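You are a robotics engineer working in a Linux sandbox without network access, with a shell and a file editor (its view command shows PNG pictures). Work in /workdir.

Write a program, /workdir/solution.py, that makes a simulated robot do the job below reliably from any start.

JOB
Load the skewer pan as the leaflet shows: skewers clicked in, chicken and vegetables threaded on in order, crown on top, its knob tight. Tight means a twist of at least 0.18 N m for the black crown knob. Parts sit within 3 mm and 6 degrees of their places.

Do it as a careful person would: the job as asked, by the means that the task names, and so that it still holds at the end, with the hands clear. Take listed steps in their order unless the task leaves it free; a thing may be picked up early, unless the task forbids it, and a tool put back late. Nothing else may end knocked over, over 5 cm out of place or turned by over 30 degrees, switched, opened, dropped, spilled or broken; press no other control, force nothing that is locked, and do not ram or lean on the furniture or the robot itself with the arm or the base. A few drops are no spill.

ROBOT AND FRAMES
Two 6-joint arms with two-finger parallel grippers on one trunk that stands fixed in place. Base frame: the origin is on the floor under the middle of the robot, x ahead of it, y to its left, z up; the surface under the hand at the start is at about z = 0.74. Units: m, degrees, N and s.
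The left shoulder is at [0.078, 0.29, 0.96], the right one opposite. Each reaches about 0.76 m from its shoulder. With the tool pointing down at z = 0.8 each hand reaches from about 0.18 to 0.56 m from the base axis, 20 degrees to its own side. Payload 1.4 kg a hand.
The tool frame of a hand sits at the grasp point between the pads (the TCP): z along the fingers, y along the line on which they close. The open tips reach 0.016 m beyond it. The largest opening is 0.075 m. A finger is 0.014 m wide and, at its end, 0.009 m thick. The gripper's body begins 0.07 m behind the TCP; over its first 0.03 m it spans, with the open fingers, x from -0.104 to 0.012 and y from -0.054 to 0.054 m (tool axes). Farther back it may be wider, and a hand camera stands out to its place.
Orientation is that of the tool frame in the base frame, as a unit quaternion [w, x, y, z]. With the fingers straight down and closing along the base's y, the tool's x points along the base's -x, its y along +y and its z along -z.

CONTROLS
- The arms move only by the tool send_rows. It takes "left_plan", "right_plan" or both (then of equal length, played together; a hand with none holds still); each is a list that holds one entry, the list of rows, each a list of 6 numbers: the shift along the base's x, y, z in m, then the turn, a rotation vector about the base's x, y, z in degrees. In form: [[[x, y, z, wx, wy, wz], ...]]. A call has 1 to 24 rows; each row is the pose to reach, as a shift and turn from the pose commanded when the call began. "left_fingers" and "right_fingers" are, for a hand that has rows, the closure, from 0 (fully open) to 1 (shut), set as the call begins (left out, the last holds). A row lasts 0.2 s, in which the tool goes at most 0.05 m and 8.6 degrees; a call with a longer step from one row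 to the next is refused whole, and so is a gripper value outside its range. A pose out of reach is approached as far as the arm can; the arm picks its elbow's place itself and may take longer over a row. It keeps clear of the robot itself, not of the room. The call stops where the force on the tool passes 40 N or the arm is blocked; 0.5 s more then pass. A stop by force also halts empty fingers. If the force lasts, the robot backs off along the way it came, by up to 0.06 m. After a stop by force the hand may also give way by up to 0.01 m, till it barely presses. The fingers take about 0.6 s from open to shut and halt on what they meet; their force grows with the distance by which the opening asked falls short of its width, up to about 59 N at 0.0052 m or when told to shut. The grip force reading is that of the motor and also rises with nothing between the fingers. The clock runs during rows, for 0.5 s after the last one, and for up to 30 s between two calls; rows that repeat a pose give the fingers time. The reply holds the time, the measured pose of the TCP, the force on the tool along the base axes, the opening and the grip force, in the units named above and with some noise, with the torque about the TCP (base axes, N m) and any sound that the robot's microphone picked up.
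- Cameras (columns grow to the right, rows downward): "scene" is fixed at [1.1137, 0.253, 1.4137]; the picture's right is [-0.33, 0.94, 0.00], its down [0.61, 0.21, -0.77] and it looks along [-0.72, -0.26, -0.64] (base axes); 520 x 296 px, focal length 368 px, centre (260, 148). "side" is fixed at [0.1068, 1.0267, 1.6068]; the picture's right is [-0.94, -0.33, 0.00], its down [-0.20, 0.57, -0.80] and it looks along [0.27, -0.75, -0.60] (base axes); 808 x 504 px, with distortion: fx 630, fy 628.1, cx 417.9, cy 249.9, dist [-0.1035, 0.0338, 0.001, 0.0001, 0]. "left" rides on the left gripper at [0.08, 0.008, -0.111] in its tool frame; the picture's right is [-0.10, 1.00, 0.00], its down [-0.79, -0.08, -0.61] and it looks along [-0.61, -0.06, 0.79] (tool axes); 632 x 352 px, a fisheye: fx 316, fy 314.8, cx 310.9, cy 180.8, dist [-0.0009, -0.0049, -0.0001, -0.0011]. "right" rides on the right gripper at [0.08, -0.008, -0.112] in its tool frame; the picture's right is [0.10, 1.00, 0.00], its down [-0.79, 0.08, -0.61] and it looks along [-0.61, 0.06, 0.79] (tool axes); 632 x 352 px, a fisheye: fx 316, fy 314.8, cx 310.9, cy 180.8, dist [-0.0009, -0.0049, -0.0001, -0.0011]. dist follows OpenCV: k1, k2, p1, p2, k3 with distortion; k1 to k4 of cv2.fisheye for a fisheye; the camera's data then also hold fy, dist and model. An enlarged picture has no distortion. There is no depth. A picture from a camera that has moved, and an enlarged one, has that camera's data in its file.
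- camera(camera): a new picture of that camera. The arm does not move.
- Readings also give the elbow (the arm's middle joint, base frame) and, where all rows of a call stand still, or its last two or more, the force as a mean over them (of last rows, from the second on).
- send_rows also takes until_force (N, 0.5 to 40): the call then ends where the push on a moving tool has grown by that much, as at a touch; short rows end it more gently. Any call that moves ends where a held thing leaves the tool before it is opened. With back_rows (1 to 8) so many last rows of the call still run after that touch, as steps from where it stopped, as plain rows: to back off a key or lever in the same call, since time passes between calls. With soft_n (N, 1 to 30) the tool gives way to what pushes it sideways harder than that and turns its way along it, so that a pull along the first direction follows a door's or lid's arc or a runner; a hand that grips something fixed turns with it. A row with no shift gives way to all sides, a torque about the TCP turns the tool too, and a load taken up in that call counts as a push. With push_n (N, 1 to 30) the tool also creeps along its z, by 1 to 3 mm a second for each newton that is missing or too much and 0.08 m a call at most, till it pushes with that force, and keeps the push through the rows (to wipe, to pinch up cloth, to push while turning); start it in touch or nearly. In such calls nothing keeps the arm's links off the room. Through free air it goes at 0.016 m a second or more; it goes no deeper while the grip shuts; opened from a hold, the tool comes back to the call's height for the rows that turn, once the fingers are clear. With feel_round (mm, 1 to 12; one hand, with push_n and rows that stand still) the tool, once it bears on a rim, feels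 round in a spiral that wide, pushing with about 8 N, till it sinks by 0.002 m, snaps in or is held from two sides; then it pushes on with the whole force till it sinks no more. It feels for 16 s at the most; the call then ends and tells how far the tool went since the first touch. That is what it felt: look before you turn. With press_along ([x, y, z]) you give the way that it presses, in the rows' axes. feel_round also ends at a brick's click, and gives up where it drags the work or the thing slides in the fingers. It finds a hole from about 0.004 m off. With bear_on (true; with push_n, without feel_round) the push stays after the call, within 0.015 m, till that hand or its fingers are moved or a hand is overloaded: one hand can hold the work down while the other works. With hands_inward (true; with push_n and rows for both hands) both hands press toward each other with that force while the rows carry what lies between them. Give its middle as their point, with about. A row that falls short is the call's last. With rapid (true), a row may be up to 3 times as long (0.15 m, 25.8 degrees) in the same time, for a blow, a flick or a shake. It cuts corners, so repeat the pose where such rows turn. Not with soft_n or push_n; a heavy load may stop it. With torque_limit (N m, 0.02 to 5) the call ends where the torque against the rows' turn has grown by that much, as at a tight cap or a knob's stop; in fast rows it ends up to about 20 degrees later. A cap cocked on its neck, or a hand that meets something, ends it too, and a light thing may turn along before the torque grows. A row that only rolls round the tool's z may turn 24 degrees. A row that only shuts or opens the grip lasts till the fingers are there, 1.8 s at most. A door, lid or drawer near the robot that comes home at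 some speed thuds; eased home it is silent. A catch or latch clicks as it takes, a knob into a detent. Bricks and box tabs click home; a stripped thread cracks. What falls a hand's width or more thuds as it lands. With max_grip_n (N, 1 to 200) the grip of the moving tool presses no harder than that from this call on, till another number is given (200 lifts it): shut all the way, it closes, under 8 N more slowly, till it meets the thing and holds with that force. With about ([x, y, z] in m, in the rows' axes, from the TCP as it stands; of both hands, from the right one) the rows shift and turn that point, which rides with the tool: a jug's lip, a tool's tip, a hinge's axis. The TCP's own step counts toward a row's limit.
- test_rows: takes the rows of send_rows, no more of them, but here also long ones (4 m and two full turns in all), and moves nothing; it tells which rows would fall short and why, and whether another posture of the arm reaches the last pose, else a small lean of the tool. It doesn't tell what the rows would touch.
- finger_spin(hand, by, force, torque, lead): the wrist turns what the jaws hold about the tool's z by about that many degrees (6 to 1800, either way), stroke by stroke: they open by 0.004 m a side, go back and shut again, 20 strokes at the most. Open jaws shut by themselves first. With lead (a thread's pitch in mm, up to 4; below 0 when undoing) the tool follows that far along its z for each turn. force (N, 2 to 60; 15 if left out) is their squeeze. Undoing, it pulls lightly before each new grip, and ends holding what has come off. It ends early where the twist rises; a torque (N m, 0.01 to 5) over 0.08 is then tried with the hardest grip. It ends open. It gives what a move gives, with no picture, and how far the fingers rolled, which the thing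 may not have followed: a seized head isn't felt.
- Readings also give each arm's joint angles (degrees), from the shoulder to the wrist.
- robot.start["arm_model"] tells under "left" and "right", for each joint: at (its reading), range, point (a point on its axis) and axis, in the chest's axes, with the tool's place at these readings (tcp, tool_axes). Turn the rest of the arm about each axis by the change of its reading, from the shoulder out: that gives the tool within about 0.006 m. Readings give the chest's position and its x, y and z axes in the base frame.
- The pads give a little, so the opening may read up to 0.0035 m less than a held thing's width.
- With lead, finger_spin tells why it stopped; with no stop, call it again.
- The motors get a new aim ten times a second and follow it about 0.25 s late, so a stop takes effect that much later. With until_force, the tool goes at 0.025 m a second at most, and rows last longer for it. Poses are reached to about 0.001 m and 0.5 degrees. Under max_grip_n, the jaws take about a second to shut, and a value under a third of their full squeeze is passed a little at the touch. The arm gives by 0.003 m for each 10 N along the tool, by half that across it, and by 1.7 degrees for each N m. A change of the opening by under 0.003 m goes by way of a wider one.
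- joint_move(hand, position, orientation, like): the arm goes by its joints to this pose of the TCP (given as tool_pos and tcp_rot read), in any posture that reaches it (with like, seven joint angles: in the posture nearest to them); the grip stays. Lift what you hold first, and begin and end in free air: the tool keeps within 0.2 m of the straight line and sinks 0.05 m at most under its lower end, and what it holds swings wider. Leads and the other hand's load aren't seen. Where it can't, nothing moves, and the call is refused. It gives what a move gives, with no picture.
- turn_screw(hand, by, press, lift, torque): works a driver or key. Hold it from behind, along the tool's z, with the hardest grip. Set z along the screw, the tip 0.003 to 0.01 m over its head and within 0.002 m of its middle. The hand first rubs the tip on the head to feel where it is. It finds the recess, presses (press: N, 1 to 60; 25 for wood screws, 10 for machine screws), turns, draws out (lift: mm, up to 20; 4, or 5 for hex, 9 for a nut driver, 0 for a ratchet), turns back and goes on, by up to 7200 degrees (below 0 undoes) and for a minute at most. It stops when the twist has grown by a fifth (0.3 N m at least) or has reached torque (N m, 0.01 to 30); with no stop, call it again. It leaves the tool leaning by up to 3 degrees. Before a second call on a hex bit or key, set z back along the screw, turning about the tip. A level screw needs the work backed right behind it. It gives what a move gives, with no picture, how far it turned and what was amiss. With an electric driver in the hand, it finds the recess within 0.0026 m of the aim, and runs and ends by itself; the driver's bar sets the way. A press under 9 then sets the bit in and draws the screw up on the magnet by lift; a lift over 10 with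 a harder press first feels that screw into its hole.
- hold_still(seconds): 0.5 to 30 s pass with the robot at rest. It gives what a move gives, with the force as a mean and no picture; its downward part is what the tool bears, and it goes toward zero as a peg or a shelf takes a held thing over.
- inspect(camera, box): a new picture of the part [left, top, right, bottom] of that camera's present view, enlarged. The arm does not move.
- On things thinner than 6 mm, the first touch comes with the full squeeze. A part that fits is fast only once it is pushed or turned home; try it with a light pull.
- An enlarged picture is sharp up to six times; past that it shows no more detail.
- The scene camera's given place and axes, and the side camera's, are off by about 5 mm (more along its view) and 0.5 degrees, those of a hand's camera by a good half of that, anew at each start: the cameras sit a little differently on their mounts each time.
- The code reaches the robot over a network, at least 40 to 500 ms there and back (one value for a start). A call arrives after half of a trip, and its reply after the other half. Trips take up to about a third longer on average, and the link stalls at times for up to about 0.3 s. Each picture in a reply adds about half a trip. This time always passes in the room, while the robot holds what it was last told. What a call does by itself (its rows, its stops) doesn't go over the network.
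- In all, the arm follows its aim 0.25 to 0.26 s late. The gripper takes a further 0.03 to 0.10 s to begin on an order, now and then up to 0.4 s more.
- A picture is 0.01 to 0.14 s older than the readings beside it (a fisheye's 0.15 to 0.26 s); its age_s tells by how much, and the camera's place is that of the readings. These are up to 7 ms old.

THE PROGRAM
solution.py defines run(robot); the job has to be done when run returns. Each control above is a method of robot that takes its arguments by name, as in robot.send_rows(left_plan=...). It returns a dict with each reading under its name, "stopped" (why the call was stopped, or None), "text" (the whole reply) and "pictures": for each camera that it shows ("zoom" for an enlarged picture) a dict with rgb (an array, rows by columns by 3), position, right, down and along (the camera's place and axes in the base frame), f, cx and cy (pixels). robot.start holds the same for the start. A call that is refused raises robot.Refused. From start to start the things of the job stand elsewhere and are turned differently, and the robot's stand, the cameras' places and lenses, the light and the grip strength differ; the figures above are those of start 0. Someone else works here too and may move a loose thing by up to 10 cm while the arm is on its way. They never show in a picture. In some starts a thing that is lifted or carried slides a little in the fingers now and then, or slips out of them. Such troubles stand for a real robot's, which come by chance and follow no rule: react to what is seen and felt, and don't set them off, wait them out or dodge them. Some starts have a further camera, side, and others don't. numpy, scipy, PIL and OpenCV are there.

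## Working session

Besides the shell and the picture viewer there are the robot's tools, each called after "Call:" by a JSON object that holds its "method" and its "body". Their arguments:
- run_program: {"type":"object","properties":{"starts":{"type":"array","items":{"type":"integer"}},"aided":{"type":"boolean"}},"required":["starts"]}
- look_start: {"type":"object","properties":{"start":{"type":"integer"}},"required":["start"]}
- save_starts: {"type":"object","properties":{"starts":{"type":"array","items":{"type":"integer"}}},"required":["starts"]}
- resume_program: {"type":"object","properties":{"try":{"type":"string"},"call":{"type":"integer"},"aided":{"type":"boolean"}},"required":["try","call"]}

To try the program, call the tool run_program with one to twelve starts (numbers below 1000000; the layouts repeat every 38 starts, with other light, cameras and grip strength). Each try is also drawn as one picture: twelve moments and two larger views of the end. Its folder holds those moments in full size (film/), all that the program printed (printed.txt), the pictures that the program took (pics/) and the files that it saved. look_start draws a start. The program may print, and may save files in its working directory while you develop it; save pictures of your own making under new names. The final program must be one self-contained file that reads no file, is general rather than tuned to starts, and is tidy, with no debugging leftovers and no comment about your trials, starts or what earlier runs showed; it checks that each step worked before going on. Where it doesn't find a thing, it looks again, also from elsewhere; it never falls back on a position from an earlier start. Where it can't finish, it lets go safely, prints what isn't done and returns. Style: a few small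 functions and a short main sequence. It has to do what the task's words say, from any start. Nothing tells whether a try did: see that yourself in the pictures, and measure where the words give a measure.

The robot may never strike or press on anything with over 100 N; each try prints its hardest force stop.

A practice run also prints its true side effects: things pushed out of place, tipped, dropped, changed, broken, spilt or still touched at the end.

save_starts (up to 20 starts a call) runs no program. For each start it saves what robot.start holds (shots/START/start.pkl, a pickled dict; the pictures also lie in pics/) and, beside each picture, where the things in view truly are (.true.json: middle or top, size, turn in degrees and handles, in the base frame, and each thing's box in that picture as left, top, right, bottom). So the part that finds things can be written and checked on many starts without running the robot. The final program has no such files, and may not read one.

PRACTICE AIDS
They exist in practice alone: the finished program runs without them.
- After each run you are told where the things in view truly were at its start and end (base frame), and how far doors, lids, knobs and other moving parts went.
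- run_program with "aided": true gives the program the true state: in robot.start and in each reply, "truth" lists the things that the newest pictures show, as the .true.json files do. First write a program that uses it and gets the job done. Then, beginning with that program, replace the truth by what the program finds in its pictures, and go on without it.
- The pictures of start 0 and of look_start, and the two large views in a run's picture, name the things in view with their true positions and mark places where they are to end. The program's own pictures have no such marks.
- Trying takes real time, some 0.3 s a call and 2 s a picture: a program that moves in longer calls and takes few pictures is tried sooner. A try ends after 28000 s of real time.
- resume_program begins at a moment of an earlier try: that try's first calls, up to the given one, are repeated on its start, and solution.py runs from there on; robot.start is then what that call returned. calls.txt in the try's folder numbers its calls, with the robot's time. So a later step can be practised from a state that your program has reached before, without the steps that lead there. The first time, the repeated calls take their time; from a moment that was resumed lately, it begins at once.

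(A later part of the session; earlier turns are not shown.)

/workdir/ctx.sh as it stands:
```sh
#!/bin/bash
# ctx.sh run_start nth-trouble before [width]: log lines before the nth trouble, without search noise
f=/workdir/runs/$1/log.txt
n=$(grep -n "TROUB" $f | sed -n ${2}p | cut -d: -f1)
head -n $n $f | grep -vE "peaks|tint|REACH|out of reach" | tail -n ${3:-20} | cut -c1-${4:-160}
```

```bash
cd /workdir; ./ctx.sh 048_start183 2 25 220; ./ctx.sh 048_start181 2 25 220; ./ctx.sh 048_start184 2 20 220
```

```text
  knob height 4.6 pan -90.5 t 1778.5 p [ 502.2 -156.2  930.1] F [1.2, -0.3, -3.6] gap 0.0534 []
  stroke [-2, -5, -5, -1, -7, -7, -9, 5, 4] t 1796.5 p [ 499.8 -148.4  923.4] F [-5.9, -2.1, -7.2] gap 0.0309 []
  [562] pan 0.44 [ 502.0 -151.6  741.0] [  0.2  -0.1 -90.7]
  [563] knob 0.82 [ 501.4 -151.7  897.3] [-0.0  0.0  8.8]
  knob height 4.3 pan -90.7 t 1805.6 p [ 494.9 -158.7  916.2] F [4.9, 0.8, -2.4] gap 0.053 []
  stroke [-5, -4, -2, -2, -3, 3, 0, 9, 1] t 1822.9 p [ 501.6 -149.9  926.5] F [6.9, 2.5, 9.4] gap 0.031 []
  [564] pan 0.49 [ 501.2 -151.8  740.0] [  0.0   0.0 -90.5]
  [565] knob 0.85 [ 501.4 -151.9  896.8] [-0.0  0.0 10.7]
  knob height 3.8 pan -90.6 t 1832.0 p [ 494.9 -159.6  916.1] F [0.9, -0.2, -4.7] gap 0.0528 []
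  stroke [-7, -1, -2, 1, 0, 3, 2, 5, 1] t 1849.2 p [ 500.2 -148.3  925.9] F [-5.6, -0.6, 4.6] gap 0.0311 []
  [566] pan 0.52 [ 500.3 -151.7  740.0] [ -0.1   0.0 -90.5]
  [567] knob 0.67 [ 500.9 -151.6  896.1] [-0.0  0.0  5.5]
  stroke [-3, 3, 2, 3, 10, 0, 11, 3, -2] t 1876.3 p [ 503.3 -150.8  918.0] F [8.7, 1.1, 5.9] gap 0.0315 []
  [568] pan 0.55 [ 501.9 -151.1  739.7] [ -0.0  -0.0 -90.8]
  [569] knob 0.82 [ 501.9 -150.9  896.0] [ 0.0  0.0 54.2]
  knob height 3.0 pan -90.8 t 1887.2 p [ 512.4 -148.9  927.8] F [7.5, 2.3, -1.4] gap 0.0538 []
  stroke [-1, -2, 3, 5, 10, 9, 7, 10, 4] t 1905.1 p [ 506.9 -150.9  924.8] F [5.5, -0.6, 6.4] gap 0.0311 []
  [570] pan 0.57 [ 505.1 -149.4  739.8] [  0.0  -0.0 -91.4]
  [571] knob 0.68 [ 505.1 -149.4  895.3] [ 0.0  0.0 47.2]
  knob height 2.3 pan -91.4 t 1915.4 p [ 516.6 -150.0  929.1] F [13.9, 3.7, 2.0] gap 0.0532 []
  stroke [3, 0, 7, 9, 13, 6, 8, 10, 6, 6] t 1934.2 p [ 512.0 -145.1  919.6] F [11.4, 2.4, 7.0] gap 0.0315 []
  [572] pan 0.50 [ 510.6 -146.1  740.0] [  0.1  -0.0 -92.4]
  [573] knob 0.56 [ 510.5 -146.3  894.8] [ 0.0  0.0 43.7]
  knob height 1.8 pan -92.5 t 1944.3 p [ 518.0 -146.9  927.7] F [12.9, 3.8, 1.2] gap 0.0536 []
TROUBLE the fingers have missed the knob
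  stroke [-2, -2, -3, -5, -3, -4] t 1720.8 p [451.4 -24.9 924.5] F [0.5, -0.2, -3.0] gap 0.0315 []
  [605] pan 0.45 [452.7 -26.0 740.0] [  0.1  -0.1 -83.9]
  [606] knob 0.64 [451.9 -26.2 899.0] [-0.0  0.0  2.2]
  knob height 6.0 pan -83.9 t 1727.7 p [449.9 -29.2 925.4] F [-12.4, -10.1, -4.4] gap 0.0535 []
  stroke [-4, 2, 2, -3, -4, -7] t 1740.7 p [451.8 -25.0 923.1] F [-6.5, -4.4, -0.8] gap 0.0316 []
  [607] pan 0.44 [452.1 -25.8 741.0] [  0.2  -0.0 -83.8]
  [608] knob 0.59 [451.7 -26.3 899.0] [-0.0  0.0  1.6]
  knob height 6.0 pan -83.8 t 1747.7 p [446.1 -32.4 926.4] F [-2.5, -2.9, -3.4] gap 0.0535 []
  stroke [1, -4, -2, 5, -7, 1] t 1760.8 p [452.8 -26.0 926.3] F [10.2, 6.7, 1.7] gap 0.0316 []
  [609] pan 0.44 [452.0 -25.9 739.7] [ -0.0   0.0 -83.7]
  [610] knob 0.70 [452.1 -26.0 898.3] [-0.0  0.0  3.2]
  knob height 5.3 pan -83.7 t 1767.6 p [452.8 -27.6 924.8] F [-7.2, -6.0, -2.7] gap 0.0537 []
  stroke [-2, -4, 1, -1, -6, -1] t 1780.5 p [450.4 -25.4 922.6] F [-0.5, -1.3, -6.9] gap 0.0314 []
  [611] pan 0.46 [451.4 -26.2 739.8] [ -0.1   0.0 -83.8]
  [612] knob 0.70 [451.9 -26.0 898.2] [ 0.0  0.0 61.1]
  knob height 5.2 pan -83.8 t 1787.3 p [451.5 -28.6 924.1] F [-12.4, -9.0, -3.6] gap 0.0534 []
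  stroke [-1, -2, -1, -6, -2, 1] t 1800.6 p [451.4 -26.0 922.6] F [10.1, 5.8, -0.3] gap 0.0318 []
  [613] pan 0.43 [451.7 -26.6 739.6] [ -0.1   0.0 -83.9]
  [614] knob 0.72 [452.3 -26.2 897.4] [-0.0  0.0  5.6]
  knob height 4.4 pan -83.9 t 1807.7 p [451.6 -27.4 938.2] F [-2.3, -2.8, -3.2] gap 0.0539 []
  stroke [3, -1, -5, -5, -4, -13] t 1821.0 p [449.9 -24.9 919.0] F [-3.8, -2.8, -8.5] gap 0.0316 []
  [615] pan 0.45 [452.8 -26.1 741.2] [  0.2  -0.1 -83.8]
  [616] knob 0.59 [452.2 -26.5 897.6] [-0.0  0.0  2.3]
  knob height 4.6 pan -83.8 t 1827.9 p [446.5 -32.7 922.9] F [-0.5, -0.6, -3.1] gap 0.0537 []
TROUBLE the fingers have missed the knob
  [451] face 0.94 [456.6 -95.2 883.7] [ -0.1   0.3 -29.7]
  [452] pan 0.81 [509.3 -63.0 738.9] [  -0.2    0.0 -119.8]
  hold t 1374.7 off [  0.5  -1.0 -12.9] tilt [ 0.1 -0.0] in hand [ 2.0  0.8 16.6] F [-0.4, 0.3, 4.9] gap 0.032
  drop 0.004 t 1374.7 p [452.3 -99.4 900.1] F [-0.4, 0.3, 4.9] gap 0.032 []
  [453] carrot 0.94 [456.5 -93.9 816.8] [ 0.1 -0.4  0.0]
  [454] face 0.76 [456.6 -94.0 817.0] [ 0.2 -0.3 -0.0]
  seated True 0.85 [-0.4  0.6  0.5] t 1380.0 p [450.5 -98.4 836.1] F [0.9, -0.5, 3.5] gap 0.0541 []
STEP chicken on skewer 2 1383.1
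plan pass left [(10, 60)]
  [455] chicken 0.71 [319.0 465.0 743.5] [-1.2  5.4 -0.0]
  [456] face 0.88 [318.8 465.2 743.6] [-1.3  4.3 -0.1]
  grasp t 1405.8 err [21.8 -3.8 68.2] [ 0.0  0.2 -0.4] F [-0.3, 1.6, 5.0] gap 0.0639 []
  [457] chicken 0.87 [319.1 464.2 741.7] [-1.4  4.8 -0.1]
  [458] face 0.96 [319.0 464.6 742.0] [-1.0  3.8 -0.1]
  grasp t 1410.7 err [-0.2 -1.0 12.2] [ 0.2  0.4 -0.3] F [-0.2, 1.2, 2.9] gap 0.0639 []
  [459] chicken 0.80 [318.9 464.7 741.0] [-1.1  4.3 -0.0]
  [460] face 1.00 [318.9 465.1 741.5] [-0.5  3.1 -0.0]
  grasp t 1413.1 err [-1.3 -0.1  0.7] [0.3 0.2 0.0] F [1.8, -1.1, 3.9] gap 0.0639 []
   SOUND 665 ['stopped in row 6 (left hand): the held thing left the tool; the commanded pose is now the measured one']
TROUBLE the left arm was stopped: stopped in row 6 (left hand): the held thing left the tool; the commanded pose is now the measured one
```

```bash
cd /workdir; for d in runs/048_start*; do echo "== $d"; grep -E 'stroke|knob height' $d/log.txt | tail -3 | cut -c1-110; done; python final.py /tmp/final_test.py; sed -n 1,460p /tmp/final_test.py
```

```text
== runs/048_start169
  knob height 0.7 pan -70.7 t 1908.0 p [ 542.2 -250.3  917.8] F [-15.8, 0.8, -4.8] gap 0.0527 []
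  stroke [10, -2, 3, 16, 22, 32, 37] t 1924.3 p [ 543.0 -249.6  917.2] F [-13.7, -4.2, -0.7] gap 0.0305 []
  knob height 0.6 pan -70.8 t 1931.4 p [ 542.2 -250.5  917.5] F [-15.7, -0.1, -4.0] gap 0.0525 []
== runs/048_start170
  knob height 0.8 pan -97.1 t 1912.2 p [ 499.3 -152.4  917.7] F [7.5, 1.5, -0.6] gap 0.0526 []
  stroke [0, 10, 14, 24, 32, 42] t 1924.1 p [ 507.0 -148.3  925.5] F [2.1, 1.0, 9.1] gap 0.0305 []
  knob height 0.7 pan -97.3 t 1929.7 p [ 500.9 -152.7  917.5] F [9.7, 2.7, 0.3] gap 0.053 []
== runs/048_start171
  knob height 1.1 pan -75.3 t 1791.3 p [ 473.5 -139.1  921.6] F [3.8, 0.1, -1.6] gap 0.0527 []
  stroke [-5, -2, 5, 23, 34, 45] t 1802.8 p [ 476.2 -134.7  921.5] F [-12.5, -5.6, 0.9] gap 0.0308 []
  knob height 0.5 pan -75.2 t 1808.4 p [ 476.1 -139.2  917.9] F [7.4, 1.4, -0.4] gap 0.0528 []
== runs/048_start174
  knob height 0.5 pan -85.6 t 1983.8 p [ 495.7 -121.9  918.2] F [4.5, 1.6, -1.7] gap 0.0528 []
  stroke [-8, -3, 8, 29, 42] t 1995.0 p [ 499.0 -117.9  924.8] F [-4.5, -2.3, 4.9] gap 0.0306 []
  knob height 0.2 pan -85.5 t 2000.7 p [ 498.1 -122.8  916.4] F [0.4, -0.3, 2.0] gap 0.0524 []
== runs/048_start175
  knob height 1.0 pan -79.9 t 2065.6 p [ 486.5 -112.8  921.1] F [12.2, 4.6, 1.6] gap 0.0528 []
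  stroke [-6, -1, 3, 11, 44] t 2076.8 p [ 487.0 -107.9  920.9] F [3.6, 0.7, -0.1] gap 0.0309 []
  knob height 0.8 pan -79.7 t 2082.7 p [ 485.7 -113.2  920.3] F [8.0, 4.3, -0.4] gap 0.0529 []
== runs/048_start178
  knob height 0.6 pan -85.5 t 2276.9 p [474.4 -94.3 917.6] F [-13.6, -3.7, -4.2] gap 0.0531 []
  stroke [5, 0, 8, 22, 31, 42] t 2289.8 p [472.1 -92.0 917.9] F [-10.3, -8.2, 0.0] gap 0.0305 []
  knob height 0.5 pan -85.5 t 2295.9 p [475.1 -94.7 918.7] F [-13.7, -3.8, -4.4] gap 0.0532 []
== runs/048_start179
  knob height 1.2 pan -93.3 t 1932.7 p [ 503.1 -184.3  918.8] F [-14.3, -2.1, -3.8] gap 0.0527 []
  stroke [6, -1, 2, 17, 26, 31, 43] t 1946.7 p [ 503.2 -182.0  919.6] F [-13.7, -5.1, 0.3] gap 0.0308 []
  knob height 0.8 pan -93.5 t 1953.0 p [ 503.5 -182.9  919.9] F [-13.4, -2.8, -3.8] gap 0.053 []
== runs/048_start180
  knob height 0.7 pan -78.3 t 1995.4 p [ 490.7 -153.4  919.0] F [-13.6, -2.7, -4.9] gap 0.0527 []
  stroke [5, 8, 9, 39] t 2007.4 p [ 491.9 -150.8  922.5] F [-13.0, -7.7, 0.4] gap 0.0309 []
  knob height 0.3 pan -78.4 t 2013.7 p [ 490.0 -153.5  918.6] F [-14.9, -3.2, -5.1] gap 0.0528 []
== runs/048_start181
  knob height 0.7 pan -83.8 t 2068.6 p [449.9 -31.0 920.0] F [-11.0, -8.7, -3.5] gap 0.0536 []
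  stroke [-5, -3, 0, 1, 3, 15, 25, 34] t 2083.9 p [450.7 -25.6 917.2] F [0.3, 1.0, 2.9] gap 0.0313 []
  knob height 0.4 pan -83.9 t 2091.1 p [451.3 -30.9 919.7] F [-8.3, -6.1, -1.8] gap 0.0536 []
== runs/048_start182
  knob height 0.4 pan 269.4 t 1712.7 p [457.6 -97.0 925.3] F [10.5, 4.8, 1.1] gap 0.0534 []
  stroke [-1, -3, -4, 1, 1, 0, 14, 27, 32, 36] t 1731.1 p [460.5 -94.6 921.5] F [12.4, 3.1, 2.1] gap 0.0308 []
  knob height 0.1 pan 269.3 t 1740.0 p [458.2 -97.1 924.2] F [12.2, 6.4, 2.2] gap 0.0527 []
== runs/048_start183
  knob height 0.7 pan -91.9 t 2053.4 p [ 521.3 -144.3  919.1] F [-16.8, -3.2, -4.3] gap 0.0529 []
  stroke [6, 0, -5, -4, 7, 40] t 2066.2 p [ 519.1 -143.9  914.8] F [-15.7, -8.4, 0.2] gap 0.0309 []
  knob height 0.2 pan -92.3 t 2073.4 p [ 522.4 -144.5  919.8] F [-16.2, -3.6, -4.9] gap 0.0531 []
== runs/048_start184
  knob height 1.0 pan -120.1 t 2270.0 p [510.2 -67.6 919.2] F [-16.7, -5.8, -4.8] gap 0.0529 []
  stroke [7, 3, 13, 14, 12, 18, 29, 37] t 2283.6 p [505.7 -65.8 913.7] F [-13.0, -9.3, -11.4] gap 0.0308 []
  knob height 0.9 pan -120.3 t 2289.6 p [510.1 -66.8 919.2] F [-16.3, -6.9, -4.7] gap 0.0527 []
unused attr heard
unused attr heard
unused attr heard
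1980 lines
"""Loads the skewer pan: skewers, four layers of food, crown and knob."""
import re
from collections import Counter
from copy import copy
from functools import lru_cache
from itertools import islice, product, takewhile

import cv2
import numpy as np
from scipy.spatial import Delaunay
from scipy.spatial.transform import Rotation

UP = np.array([0.0, 0.0, 1.0])
FLAT = np.array([1.0, 1.0, 0.0])
TABLE = 0.74
# Front face, underside and top of the beam that carries the arms.
BEAM = (0.14, 0.8, 0.86)


class Trouble(Exception):
    """A step did not work."""


# ---------------------------------------------------------------- geometry

def turn(vector):
    """Rotation matrix of a rotation vector in radians."""
    return cv2.Rodrigues(np.asarray(vector, float))[0]


def turn_of(matrix):
    """Rotation vector in radians of a rotation matrix."""
    return cv2.Rodrigues(matrix)[0].ravel()


def spin(degrees):
    """Rotation about the vertical."""
    return turn(UP * np.radians(degrees))


def length(vector):
    return np.linalg.norm(vector, axis=-1)


def unit(vector):
    return vector / (length(vector)[..., None] + 1e-12)


def bearing(vector):
    return np.degrees(np.arctan2(vector[1], vector[0]))


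def towards(degrees):
    """Level unit vectors at these bearings."""
    angle = np.radians(degrees)
    return np.stack([np.cos(angle), np.sin(angle), 0 * angle], -1)


def fan(lengths, bearings):
    """Level vectors of all these lengths at all these bearings."""
    return (lengths[:, None, None] * towards(bearings)).reshape(-1, 3)


def at_height(point, height):
    return point * FLAT + height * UP


def attitude(heading, lean):
    """Tool axes with the fingers down, leaning towards the heading; the camera is behind them."""
    return spin(heading) @ turn([0, np.radians(180 - lean), 0])


def swung(axis, pos, rot, degrees):
    """A pose turned about the vertical through a point."""
    return axis + spin(degrees) @ (pos - axis), spin(degrees) @ rot


def lean_of(rot):
    return np.degrees(np.arcsin(-rot[2, 0]))


def way_out(rot):
    """The step of unit height by which a hand leaves its work: up, or backwards if it leans in."""
    return UP if lean_of(rot) > -1 else rot[:, 2] / rot[2, 2]


def slopes_of(function, x, step=1e-5):
    """A function's value and its numerical Jacobian, the parameters along the last axis."""
    value = function(x)
    return value, np.stack([(function(x + step * way) - value) / step for way in np.eye(len(x))], -1)


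# ---------------------------------------------------------------- pictures

def sample(image, pixels):
    """Interpolated image values; zero outside."""
    flat = pixels.reshape(-1, 2).astype(np.float32)
    padded = np.resize(flat, (-(-len(flat) // 1024), 1024, 2))
    values = cv2.remap(image, padded, None, cv2.INTER_LINEAR)
    return values.reshape(-1, *image.shape[2:])[:len(flat)].reshape(*pixels.shape[:-1], *image.shape[2:])


class View:
    """A hand camera's picture. Its axes are the columns right, down and along."""

    def __init__(self, picture, pos, axes):
        self.rgb, self.pos, self.axes = np.asarray(picture["rgb"]), pos, axes
        self.f = np.array([picture["f"], picture.get("fy", picture["f"])])
        self.centre = np.array([picture["cx"], picture["cy"]]) - 0.5
        self.fisheye = [*picture["dist"][::-1], 1] if picture.get("model") == "fisheye" else None
        self.clear = np.pad(np.ones(np.array(self.rgb.shape[:2]) - 6, np.float32), 3)
        self.gradients = {}

    def project(self, local):
        if self.fisheye is None:
            return local[..., :2] / np.maximum(local[..., 2:], 1e-3) * self.f + self.centre
        angle = np.arctan2(length(local[..., :2]), local[..., 2])[..., None]
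        return unit(local[..., :2]) * angle * np.polyval(self.fisheye, angle ** 2) * self.f + self.centre

    def pixels(self, points):
        return self.project((points - self.pos) @ self.axes)

    def point(self, pixels, height):
        """Where the pixels' rays meet a level plane."""
        flat = (np.asarray(pixels, float) - self.centre) / self.f
        off = length(flat)[..., None] + 1e-9
        depth = 1 + 0 * off if self.fisheye is None else off / np.tan(off / np.polyval(self.fisheye, off ** 2))
        rays = unit(np.concatenate([flat, depth], -1)) @ self.axes.T
        return self.pos + rays * (height - self.pos[2]) / np.minimum(rays[..., 2:], -1e-3)

    def shows(self, point):
        return sample(self.clear, self.pixels(point[None]))[0] > 0.5

    def hide(self, corners):
        """Leave out the part of the picture that a convex body covers."""
        share = np.linspace(0, 1, 6)[:, None, None, None]
        pixels = self.pixels(corners * share + corners[:, None] * (1 - share)).reshape(-1, 2)
        cv2.fillConvexPoly(self.clear, cv2.convexHull(np.clip(pixels, -9999, 9999).astype(np.int32)), 0)

    def outline(self, edges):
        """Pixels and normals of edge samples, each a point and a tangent."""
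        pixels = self.pixels(edges[..., 0, :])
        way = self.pixels(edges[..., 0, :] + 1e-4 * edges[..., 1, :]) - pixels
        return pixels, unit(way[..., ::-1] * [1, -1])

    def contrast(self, pixels, normals, blur):
        """Between 0 and 1: how clearly the colour changes across each normal and not along the edge."""
        if blur not in self.gradients:
            soft = cv2.GaussianBlur(np.sqrt(self.rgb.astype(np.float32) * 128), (0, 0), blur)
            self.gradients[blur] = [cv2.Sobel(soft, -1, dx, 1 - dx) * np.float32(0.2 * np.hypot(blur, 1))
                                    for dx in (1, 0)]
        gx, gy = (sample(image, pixels) for image in self.gradients[blur])
        nx, ny = normals[..., :1].astype(np.float32), normals[..., 1:].astype(np.float32)
        across = np.maximum(length(gx * nx + gy * ny) - length(gy * nx - gx * ny), 0)
        return across / (across + 10) * sample(self.clear, pixels)

    def nearest_edges(self, pixels, normals, reach):
        """For each sample the distance along its normal to the best edge within reach, and a weight."""
        offsets = np.linspace(-reach, reach, 25)
        found = self.contrast(pixels[:, None] + offsets[:, None] * normals[:, None], normals[:, None],
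                              max(0.8, round(reach / 5)))
        middle = found[:, 1:-1]
        peaks = np.where((middle >= found[:, :-2]) & (middle > found[:, 2:]), middle, 0)
        rows, best = np.arange(len(pixels)), np.argmax(peaks * np.exp(-(offsets[1:-1] / reach) ** 2), 1)
        a, b, c = (found[rows, best + k] for k in range(3))
        offset = offsets[best + 1] + reach / 24 * np.clip((a - c) / np.minimum(a - 2 * b + c, -1e-6), -1, 1)
        return offset, np.clip(peaks[rows, best] / 0.3 - 0.3, 0, 1) * (sample(self.clear, pixels) > 0.5)


def fit(view, shape, place, mean, cov, detail=0.00025):
    """Kalman update of parameters by the edges of a shape.

    place(x) gives the shape's position and axes in the view's frame, shape(eye) its edge samples as seen from
    there, which are good to about detail. Returns the parameters, their covariance and their support: the share
    of the visible outline that lies on edges.
    """
    def outline(x):
        pos, rot = place(x)
        edges = shape((view.pos - pos) @ rot)
        pixels, normals = view.outline(edges @ rot.T + [pos, 0 * pos])
        return pixels, normals, slopes_of(lambda y: view.pixels(edges[:, 0] @ place(y)[1].T + place(y)[0]), x)[1]

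    x, prior = mean, np.linalg.inv(cov)
    pixels, normals, slopes = outline(x)
    grain = max(0.6, detail * view.f[0] / length(place(x)[0] - view.pos))
    seen = sample(view.clear, pixels) > 0.5
    if seen.sum() < 12:
        return mean, cov, 0.0
    shift = slopes[seen].mean(0)
    spread = shift @ cov @ shift.T + np.eye(2)
    far = min(3 * np.sqrt(spread.max()), 60 * grain)
    grid = np.mgrid[-far:far:2.5 * grain, -far:far:2.5 * grain].reshape(2, -1).T
    odds = np.sum(grid @ np.linalg.inv(spread) * grid, 1)
    score = view.contrast(pixels + grid[odds < 12, None], normals, round(2.5 * grain)).mean(1)
    x = x + cov @ shift.T @ np.linalg.solve(spread, grid[odds < 12][np.argmax(score * (1 - 0.015 * odds[odds < 12]))])
    for reach in np.array([12, 9, 6, 4, 3, 3]) * grain:
        pixels, normals, slopes = outline(x)
        offset, weight = view.nearest_edges(pixels, normals, reach)
        slopes, step = np.einsum("nk,nkp->np", normals, slopes), 0 * x
        for _ in range(5):
            trust = weight / (1 + (4 * (offset - slopes @ step) / reach) ** 2) / (2 * grain) ** 2
            known = prior + slopes.T * trust @ slopes
            step = np.linalg.solve(known, slopes.T @ (trust * offset) + prior @ (mean - x))
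        x = x + step
    hits = np.sum(weight * (np.abs(offset - slopes @ step) < 1.3 * grain))
    return x, np.linalg.inv(known), hits / max(sample(view.clear, pixels).sum(), 25)


def ring(centre, radius, count, first=0.0, last=360.0):
    """Edge samples of a level arc."""
    out = towards(first + (last - first) * (np.arange(count) + 0.5) / count)
    return np.stack([centre + radius * out, np.cross(UP, out)], 1)


def line(first, last, count):
    first, last = np.array(first, float), np.array(last, float)
    share = (np.arange(count)[:, None] + 0.5) / count
    return np.stack([first + share * (last - first), 0 * share + unit(last - first)], 1)


def flanks(eye, axis, profile, count):
    """Edge samples of both sides of an upright rod or cone; profile is two pairs of radius and height."""
    side = unit(np.cross(UP, axis - eye))
    return np.vstack([line(*[axis + way * r * side + z * UP for r, z in profile], count) for way in (-1, 1)])


# ---------------------------------------------------------------- arms

# The readings that belong to moving joints; for each its friction and play in degrees, and its N m per degree.
JOINTS = [0, 1, 3, 4, 5, 6]
FRICTION = np.array([0.38, 1.35, 1.05, 1.2, 1.0, 0.8])
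BACKLASH = np.array([0.18, 0.08, 0.05, 0.12, 0.17, 0.2])
STIFFNESS = np.radians([80, 80, 80, 10, 10, 10])
# A small detour that takes up the play of the joints which hardly move on the way down.
SLACK = np.array([0.5, 0, 0, 0, 1, 1])
# The widest opening, and how far beyond the TCP the pads take hold.
OPENING, PADS = 0.075, 0.008


def finger(side, gap):
    """Corners of a finger in the tool frame, with a small margin."""
    corners = np.array([[0.005, -0.001, 0.021], [-0.005, -0.001, 0.021], [0.005, 0.006, 0.021],
                        [0.012, -0.001, -0.07], [0.012, 0.03, -0.055], [-0.06, -0.001, -0.06],
                        [-0.06, 0.02, -0.06], [0.012, 0.03, -0.07]])
    return (corners + [0, gap / 2, 0]) * [1, side, 1]


def eased(path):
    """The path without its first point, with a long last step drawn out."""
    shares = [0.6, 0.9] if np.abs(path[-1] - path[-2]).max() > 2.5 else []
    return path[1:-1] + [path[-2] + share * (path[-1] - path[-2]) for share in shares] + path[-1:]


class Arm:
    """One arm, with what has been learnt about how its true pose differs from its readings.

    state: joint offsets (6), shift of the base (3), shift and turn of the camera on its mount (6), and the
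    pan's x, y and turn, which is the landmark for all of these.
    """

    def __init__(self, robot, side):
        self.robot, self.side, self.heard, self.held, self.grey = robot, side, [], None, None
        model, chest = robot.start["arm_model"][side], np.array(robot.start["chest position"])
        points = np.vstack([np.array(model["point"])[JOINTS], model["tcp"]]) + chest
        self.axes, self.shoulder, self.spans = unit(np.array(model["axis"])[JOINTS]), points[0], np.diff(points, axis=0)
        self.zero, self.limits = np.array(model["at"])[JOINTS], np.array(model["range"])[JOINTS].T
        self.zero_rot = Rotation.from_matrix(np.array(model["tool_axes"]).T).as_matrix()
        self.base = self.shoulder * FLAT
        self.note(robot.start)
        self.aim, self.way, self.skew, self.opening = self.q.copy(), np.zeros(6), np.zeros(6), OPENING
        self.friction, self.doubt, self.lag, self.calibrated = FRICTION.copy(), np.ones(6), np.zeros(6), False
        self.lens = picture = robot.start["pictures"][side]
        pos, rot, _ = self.forward(self.q)
        axes = Rotation.from_matrix(np.column_stack([picture[key] for key in ("right", "down", "along")]))
        self.mount = (np.array(picture["position"]) - pos) @ rot, rot.T @ axes.as_matrix()
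        self.state = np.zeros(18)
        self.middle = self.solve(self.base * [1, 0.7, 0] + [0.32, 0, 0.92], attitude(0, 0))
        slopes = np.eye(18)
        slopes[6:9, :6] = -self.forward(self.middle)[2][:3] * np.pi / 180
        spread = [0.7, 1.2, 1.8, 2.5, 1.8, 2.5] + [0.004] * 3 + [0.002] * 3 + [0.006] * 3 + [0] * 3
        self.cov = slopes * np.square(spread) @ slopes.T
        self.first_cov = self.cov.copy()

    def note(self, reply):
        self.reply = reply
        self.heard += re.findall("snap|pop", " ".join(re.findall("^heard.*", reply.get("text", ""), re.MULTILINE)))
        self.q = np.array(reply[self.side + "_joint angles"])[JOINTS]
        self.gap = reply[self.side + "_finger_gap"]

    def expect_pan(self, pos, rot, doubt):
        self.state[15:], self.cov[15:], self.cov[:, 15:] = [*pos[:2], bearing(rot[:, 0])], 0, 0
        self.cov[15:, 15:] = np.diag([doubt, doubt, 1 + 100 * doubt]) ** 2

    def forward(self, q):
        """Tool position, tool axes and Jacobian at joint angles q, as the readings have them."""
        frames = [np.eye(3)]
        for vector in self.axes * np.radians(q - self.zero)[:, None]:
            frames.append(frames[-1] @ turn(vector))
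        frames = np.array(frames[1:])
        levers = np.cumsum((frames @ self.spans[:, :, None])[::-1, :, 0], 0)[::-1].T
        axes = (frames @ self.axes[:, :, None])[:, :, 0].T
        speeds = axes[[1, 2, 0]] * levers[[2, 0, 1]] - axes[[2, 0, 1]] * levers[[1, 2, 0]]
        return self.shoulder + levers[:, 0], frames[-1] @ self.zero_rot, np.vstack([speeds, axes])

    def links(self):
        """Best guess of the true joint angles."""
        return self.q - BACKLASH * self.way + self.state[:6] + self.skew

    def pose(self, q=None):
        pos, rot, _ = self.forward(self.links() if q is None else q)
        return pos + self.state[6:9], rot

    def camera(self, state, q):
        pos, rot, _ = self.forward(q + state[:6])
        return pos + state[6:9] + rot @ (self.mount[0] + state[9:12]), rot @ turn(state[12:15]) @ self.mount[1]

    def solve(self, pos, rot, q=None, margin=6.0, bend=None):
        """True joint angles for a pose, or None if it is out of reach; the elbow keeps some bend."""
        q, limits = self.links() if q is None else q, self.limits + self.state[:6] + [[margin], [-margin]]
        limits[0, 2] = bend or 22 + 2 * margin
        for _ in range(16):
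            at, axes, jacobian = self.forward(q)
            error = np.concatenate([pos - self.state[6:9] - at, turn_of(rot @ axes.T)])
            if np.abs(error).max() < 5e-5:
                return q
            step = np.degrees(np.linalg.solve(jacobian.T @ jacobian + 1e-6 * np.eye(6), jacobian.T @ error))
            q, last = np.clip(q + step * min(1, 25 / np.abs(step).max()), *limits), q
            if np.abs(q - last).max() < 0.02 * min(25, np.abs(step).max()):
                break
        return None

    def send(self, aims, **options):
        """Play joint aims as rows, split up as the limits of a row and a call require."""
        rows, aims = [self.aim], list(aims)
        while aims:
            (p0, r0, _), (p1, r1, _) = self.forward(rows[-1]), self.forward(aims[0])
            if length(p1 - p0) > 0.049 or np.degrees(length(turn_of(r1 @ r0.T))) > 8.4:
                aims.insert(0, (rows[-1] + aims[0]) / 2)
            else:
                rows.append(aims.pop(0))
        for first in range(1, len(rows), 24):
            pos, rot, _ = self.forward(self.aim)
            poses = [self.forward(q) for q in rows[first:first + 24]]
            options[self.side + "_plan"] = [[[*(p - pos), *np.degrees(turn_of(r @ rot.T))] for p, r, _ in poses]]
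            options[self.side + "_fingers"] = float(np.clip(1 - self.opening / OPENING, 0, 1))
            self.note(self.robot.send_rows(**options))
            self.aim = rows[first:first + 24][-1]
            if self.reply["stopped"]:
                self.resume()
                raise Trouble("the %s arm was stopped: %s" % (self.side, self.reply["stopped"]))
            if "out of reach" in self.reply["text"]:
                self.doubt = np.full(6, 30.0)
                if length(self.forward(self.aim)[0] - self.forward(self.q)[0]) > 0.03 and "body" in self.reply["text"]:
                    self.resume()
                    raise Trouble("the %s arm is held back by the robot's body" % self.side)

    def resume(self):
        """Take up control again after a move that the robot has steered or ended by itself."""
        self.aim, self.doubt = self.q.copy(), np.full(6, 30.0)

    def lead(self, q):
        """How far each motor's aim must be ahead of its reading to keep it moving; more under a load."""
        load = 1 + np.array([0, 2.2, 0, 0, 0, 0]) * (length((self.forward(q)[0] - self.base) * FLAT) - 0.45)
        return self.friction * load * self.way

    def follow(self, path, push=0.0, free=True, **options):
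        """Pass through true joint angles, pushing down with a force; a free move teaches the friction."""
        aims, at, aim, run = [], self.links(), self.aim, np.zeros(6)
        self.lag = self.lag * (not free)
        for q in path:
            moves = ((q - at) * self.way > 0.02) | (np.abs(q - at) > 0.12)
            way = np.where(moves, np.sign(q - at), self.way)
            run = run * (way == self.way) + np.abs(q - at) * moves
            self.way, at = way, np.where(moves, q, at)
            wanted = at - self.state[:6] - self.skew + BACKLASH * way + self.lead(q) + self.lag
            aim = np.where(moves | (not free), wanted, aim)
            aims.append(aim - push * self.forward(q)[2][2] / STIFFNESS)
        before = self.q
        self.send(aims + aims[-1:], **options)
        if free:
            moved = (run > 0.5) & (np.abs(self.q - before) > 0.3) | (self.doubt > 5) & (run > 3)
            if np.abs((self.aim - self.q - self.lead(self.q)) * moved).max() > 2:
                self.send([self.aim] * 4)
            miss = (self.aim - self.q - self.lead(self.q)) * moved
            gain = self.doubt / (self.doubt + 2)
            self.aim = self.aim - gain * miss
            self.friction += 0.12 * np.clip(miss * (1 - gain), -0.4, 0.4) * self.way
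            self.doubt = self.doubt * (1 - gain * moved) + 0.06

    def swing(self, *stations):
        """Go through joint angles by the joints, slowing down at the end."""
        path = [self.links()]
        for q in stations:
            count = int(np.abs(q - path[-1]).max() / 6.5) + 1
            path += list(np.linspace(path[-1], q, count + 1)[1:])
        self.skew = np.zeros(6)
        self.follow(eased(path))

    def straight(self, pos, rot, step=0.035, start=None):
        """Joint angles along a straight line."""
        q = self.links() if start is None else start
        p0, r0, _ = self.forward(q)
        p0, swing, path = p0 + self.state[6:9], turn_of(rot @ r0.T), []
        count = int(max(length(pos - p0) / step, np.degrees(length(swing)) / 6.5)) + 1
        for share in np.arange(1, count + 1) / count:
            q = self.solve(p0 + (pos - p0) * share, turn(swing * share) @ r0, q, margin=0.0)
            if q is None:
                raise Trouble("the %s arm does not reach %s" % (self.side, np.round(pos, 2)))
            path.append(q)
        return path

    def go(self, pos, rot, step=0.035, **options):
        self.follow(eased([self.links()] + self.straight(pos, rot, step)), **options)

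    def lower(self, pos, rot):
        """Come down on a pose, each time in the same way, and learn by how much the joints then fall short."""
        *path, top = self.straight(pos + way_out(rot) * 0.02, rot)
        path += [top - SLACK, top] + self.straight(pos, rot, 0.0042, top)
        self.follow(path, free=False)
        self.lag = np.clip(self.lag + 0.6 * (path[-1] - self.links()), -1, 1)

    def grip(self, opening, **options):
        self.opening = opening
        self.send([self.aim], **options)

    def view(self, picture):
        view = View(picture, *self.camera(self.state, self.links() - self.state[:6]))
        pos, rot = self.pose()
        body = np.array([[x, y, z] for x in (-0.06, 0.014) for y in (-0.055, 0.055) for z in (-0.064, -0.1)])
        for corners in finger(1, self.gap), finger(-1, self.gap), body:
            view.hide(corners @ rot.T + pos)
        for height in BEAM[1:]:
            if view.pos[2] > height:
                view.clear *= view.point(np.indices(view.clear.shape[::-1]).T, height)[..., 0] > BEAM[0] + 0.027
        return view

    def box(self, point, radius):
        """The part of the camera's picture that shows what lies within radius of a point."""
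        whole = self.view(self.lens)
        size = np.array(whole.rgb.shape[1::-1])
        half = np.clip(radius * whole.f[0] / length(point - whole.pos), 50, size[1] / 2)
        middle = np.clip(whole.pixels(point), half, size - half)
        return [int(value) for value in (*(middle - half), *(middle + half))]

    def look(self, point=None, radius=0.03):
        """A new picture; given a point, an enlarged one of what lies within radius of it."""
        if point is None:
            return self.view(self.robot.camera(camera=self.side)["pictures"][self.side])
        return self.view(self.robot.inspect(camera=self.side, box=self.box(point, radius))["pictures"]["zoom"])


# ---------------------------------------------------------------- shapes of the parts

ORIGIN = np.zeros(3)
# Heights in the pan, and its sockets and the discs that cover it with its handle along x.
RIM, SOCKET_TOP, SHOULDER, STUD_TOP = 0.020, 0.0295, 0.135, 0.163
SOCKETS = 0.062 * towards(np.array([-30.0, 90.0, 210.0]))
PAN_DISCS = [(0, 0.1), (0.11, 0.019), (0.13, 0.019), (0.15, 0.019)]
# A skewer's length under its collar, the collar, its length from there up, and its point.
SPIGOT, COLLAR, SKEWER, CONE = 0.019, 0.003, 0.128, 0.012
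```

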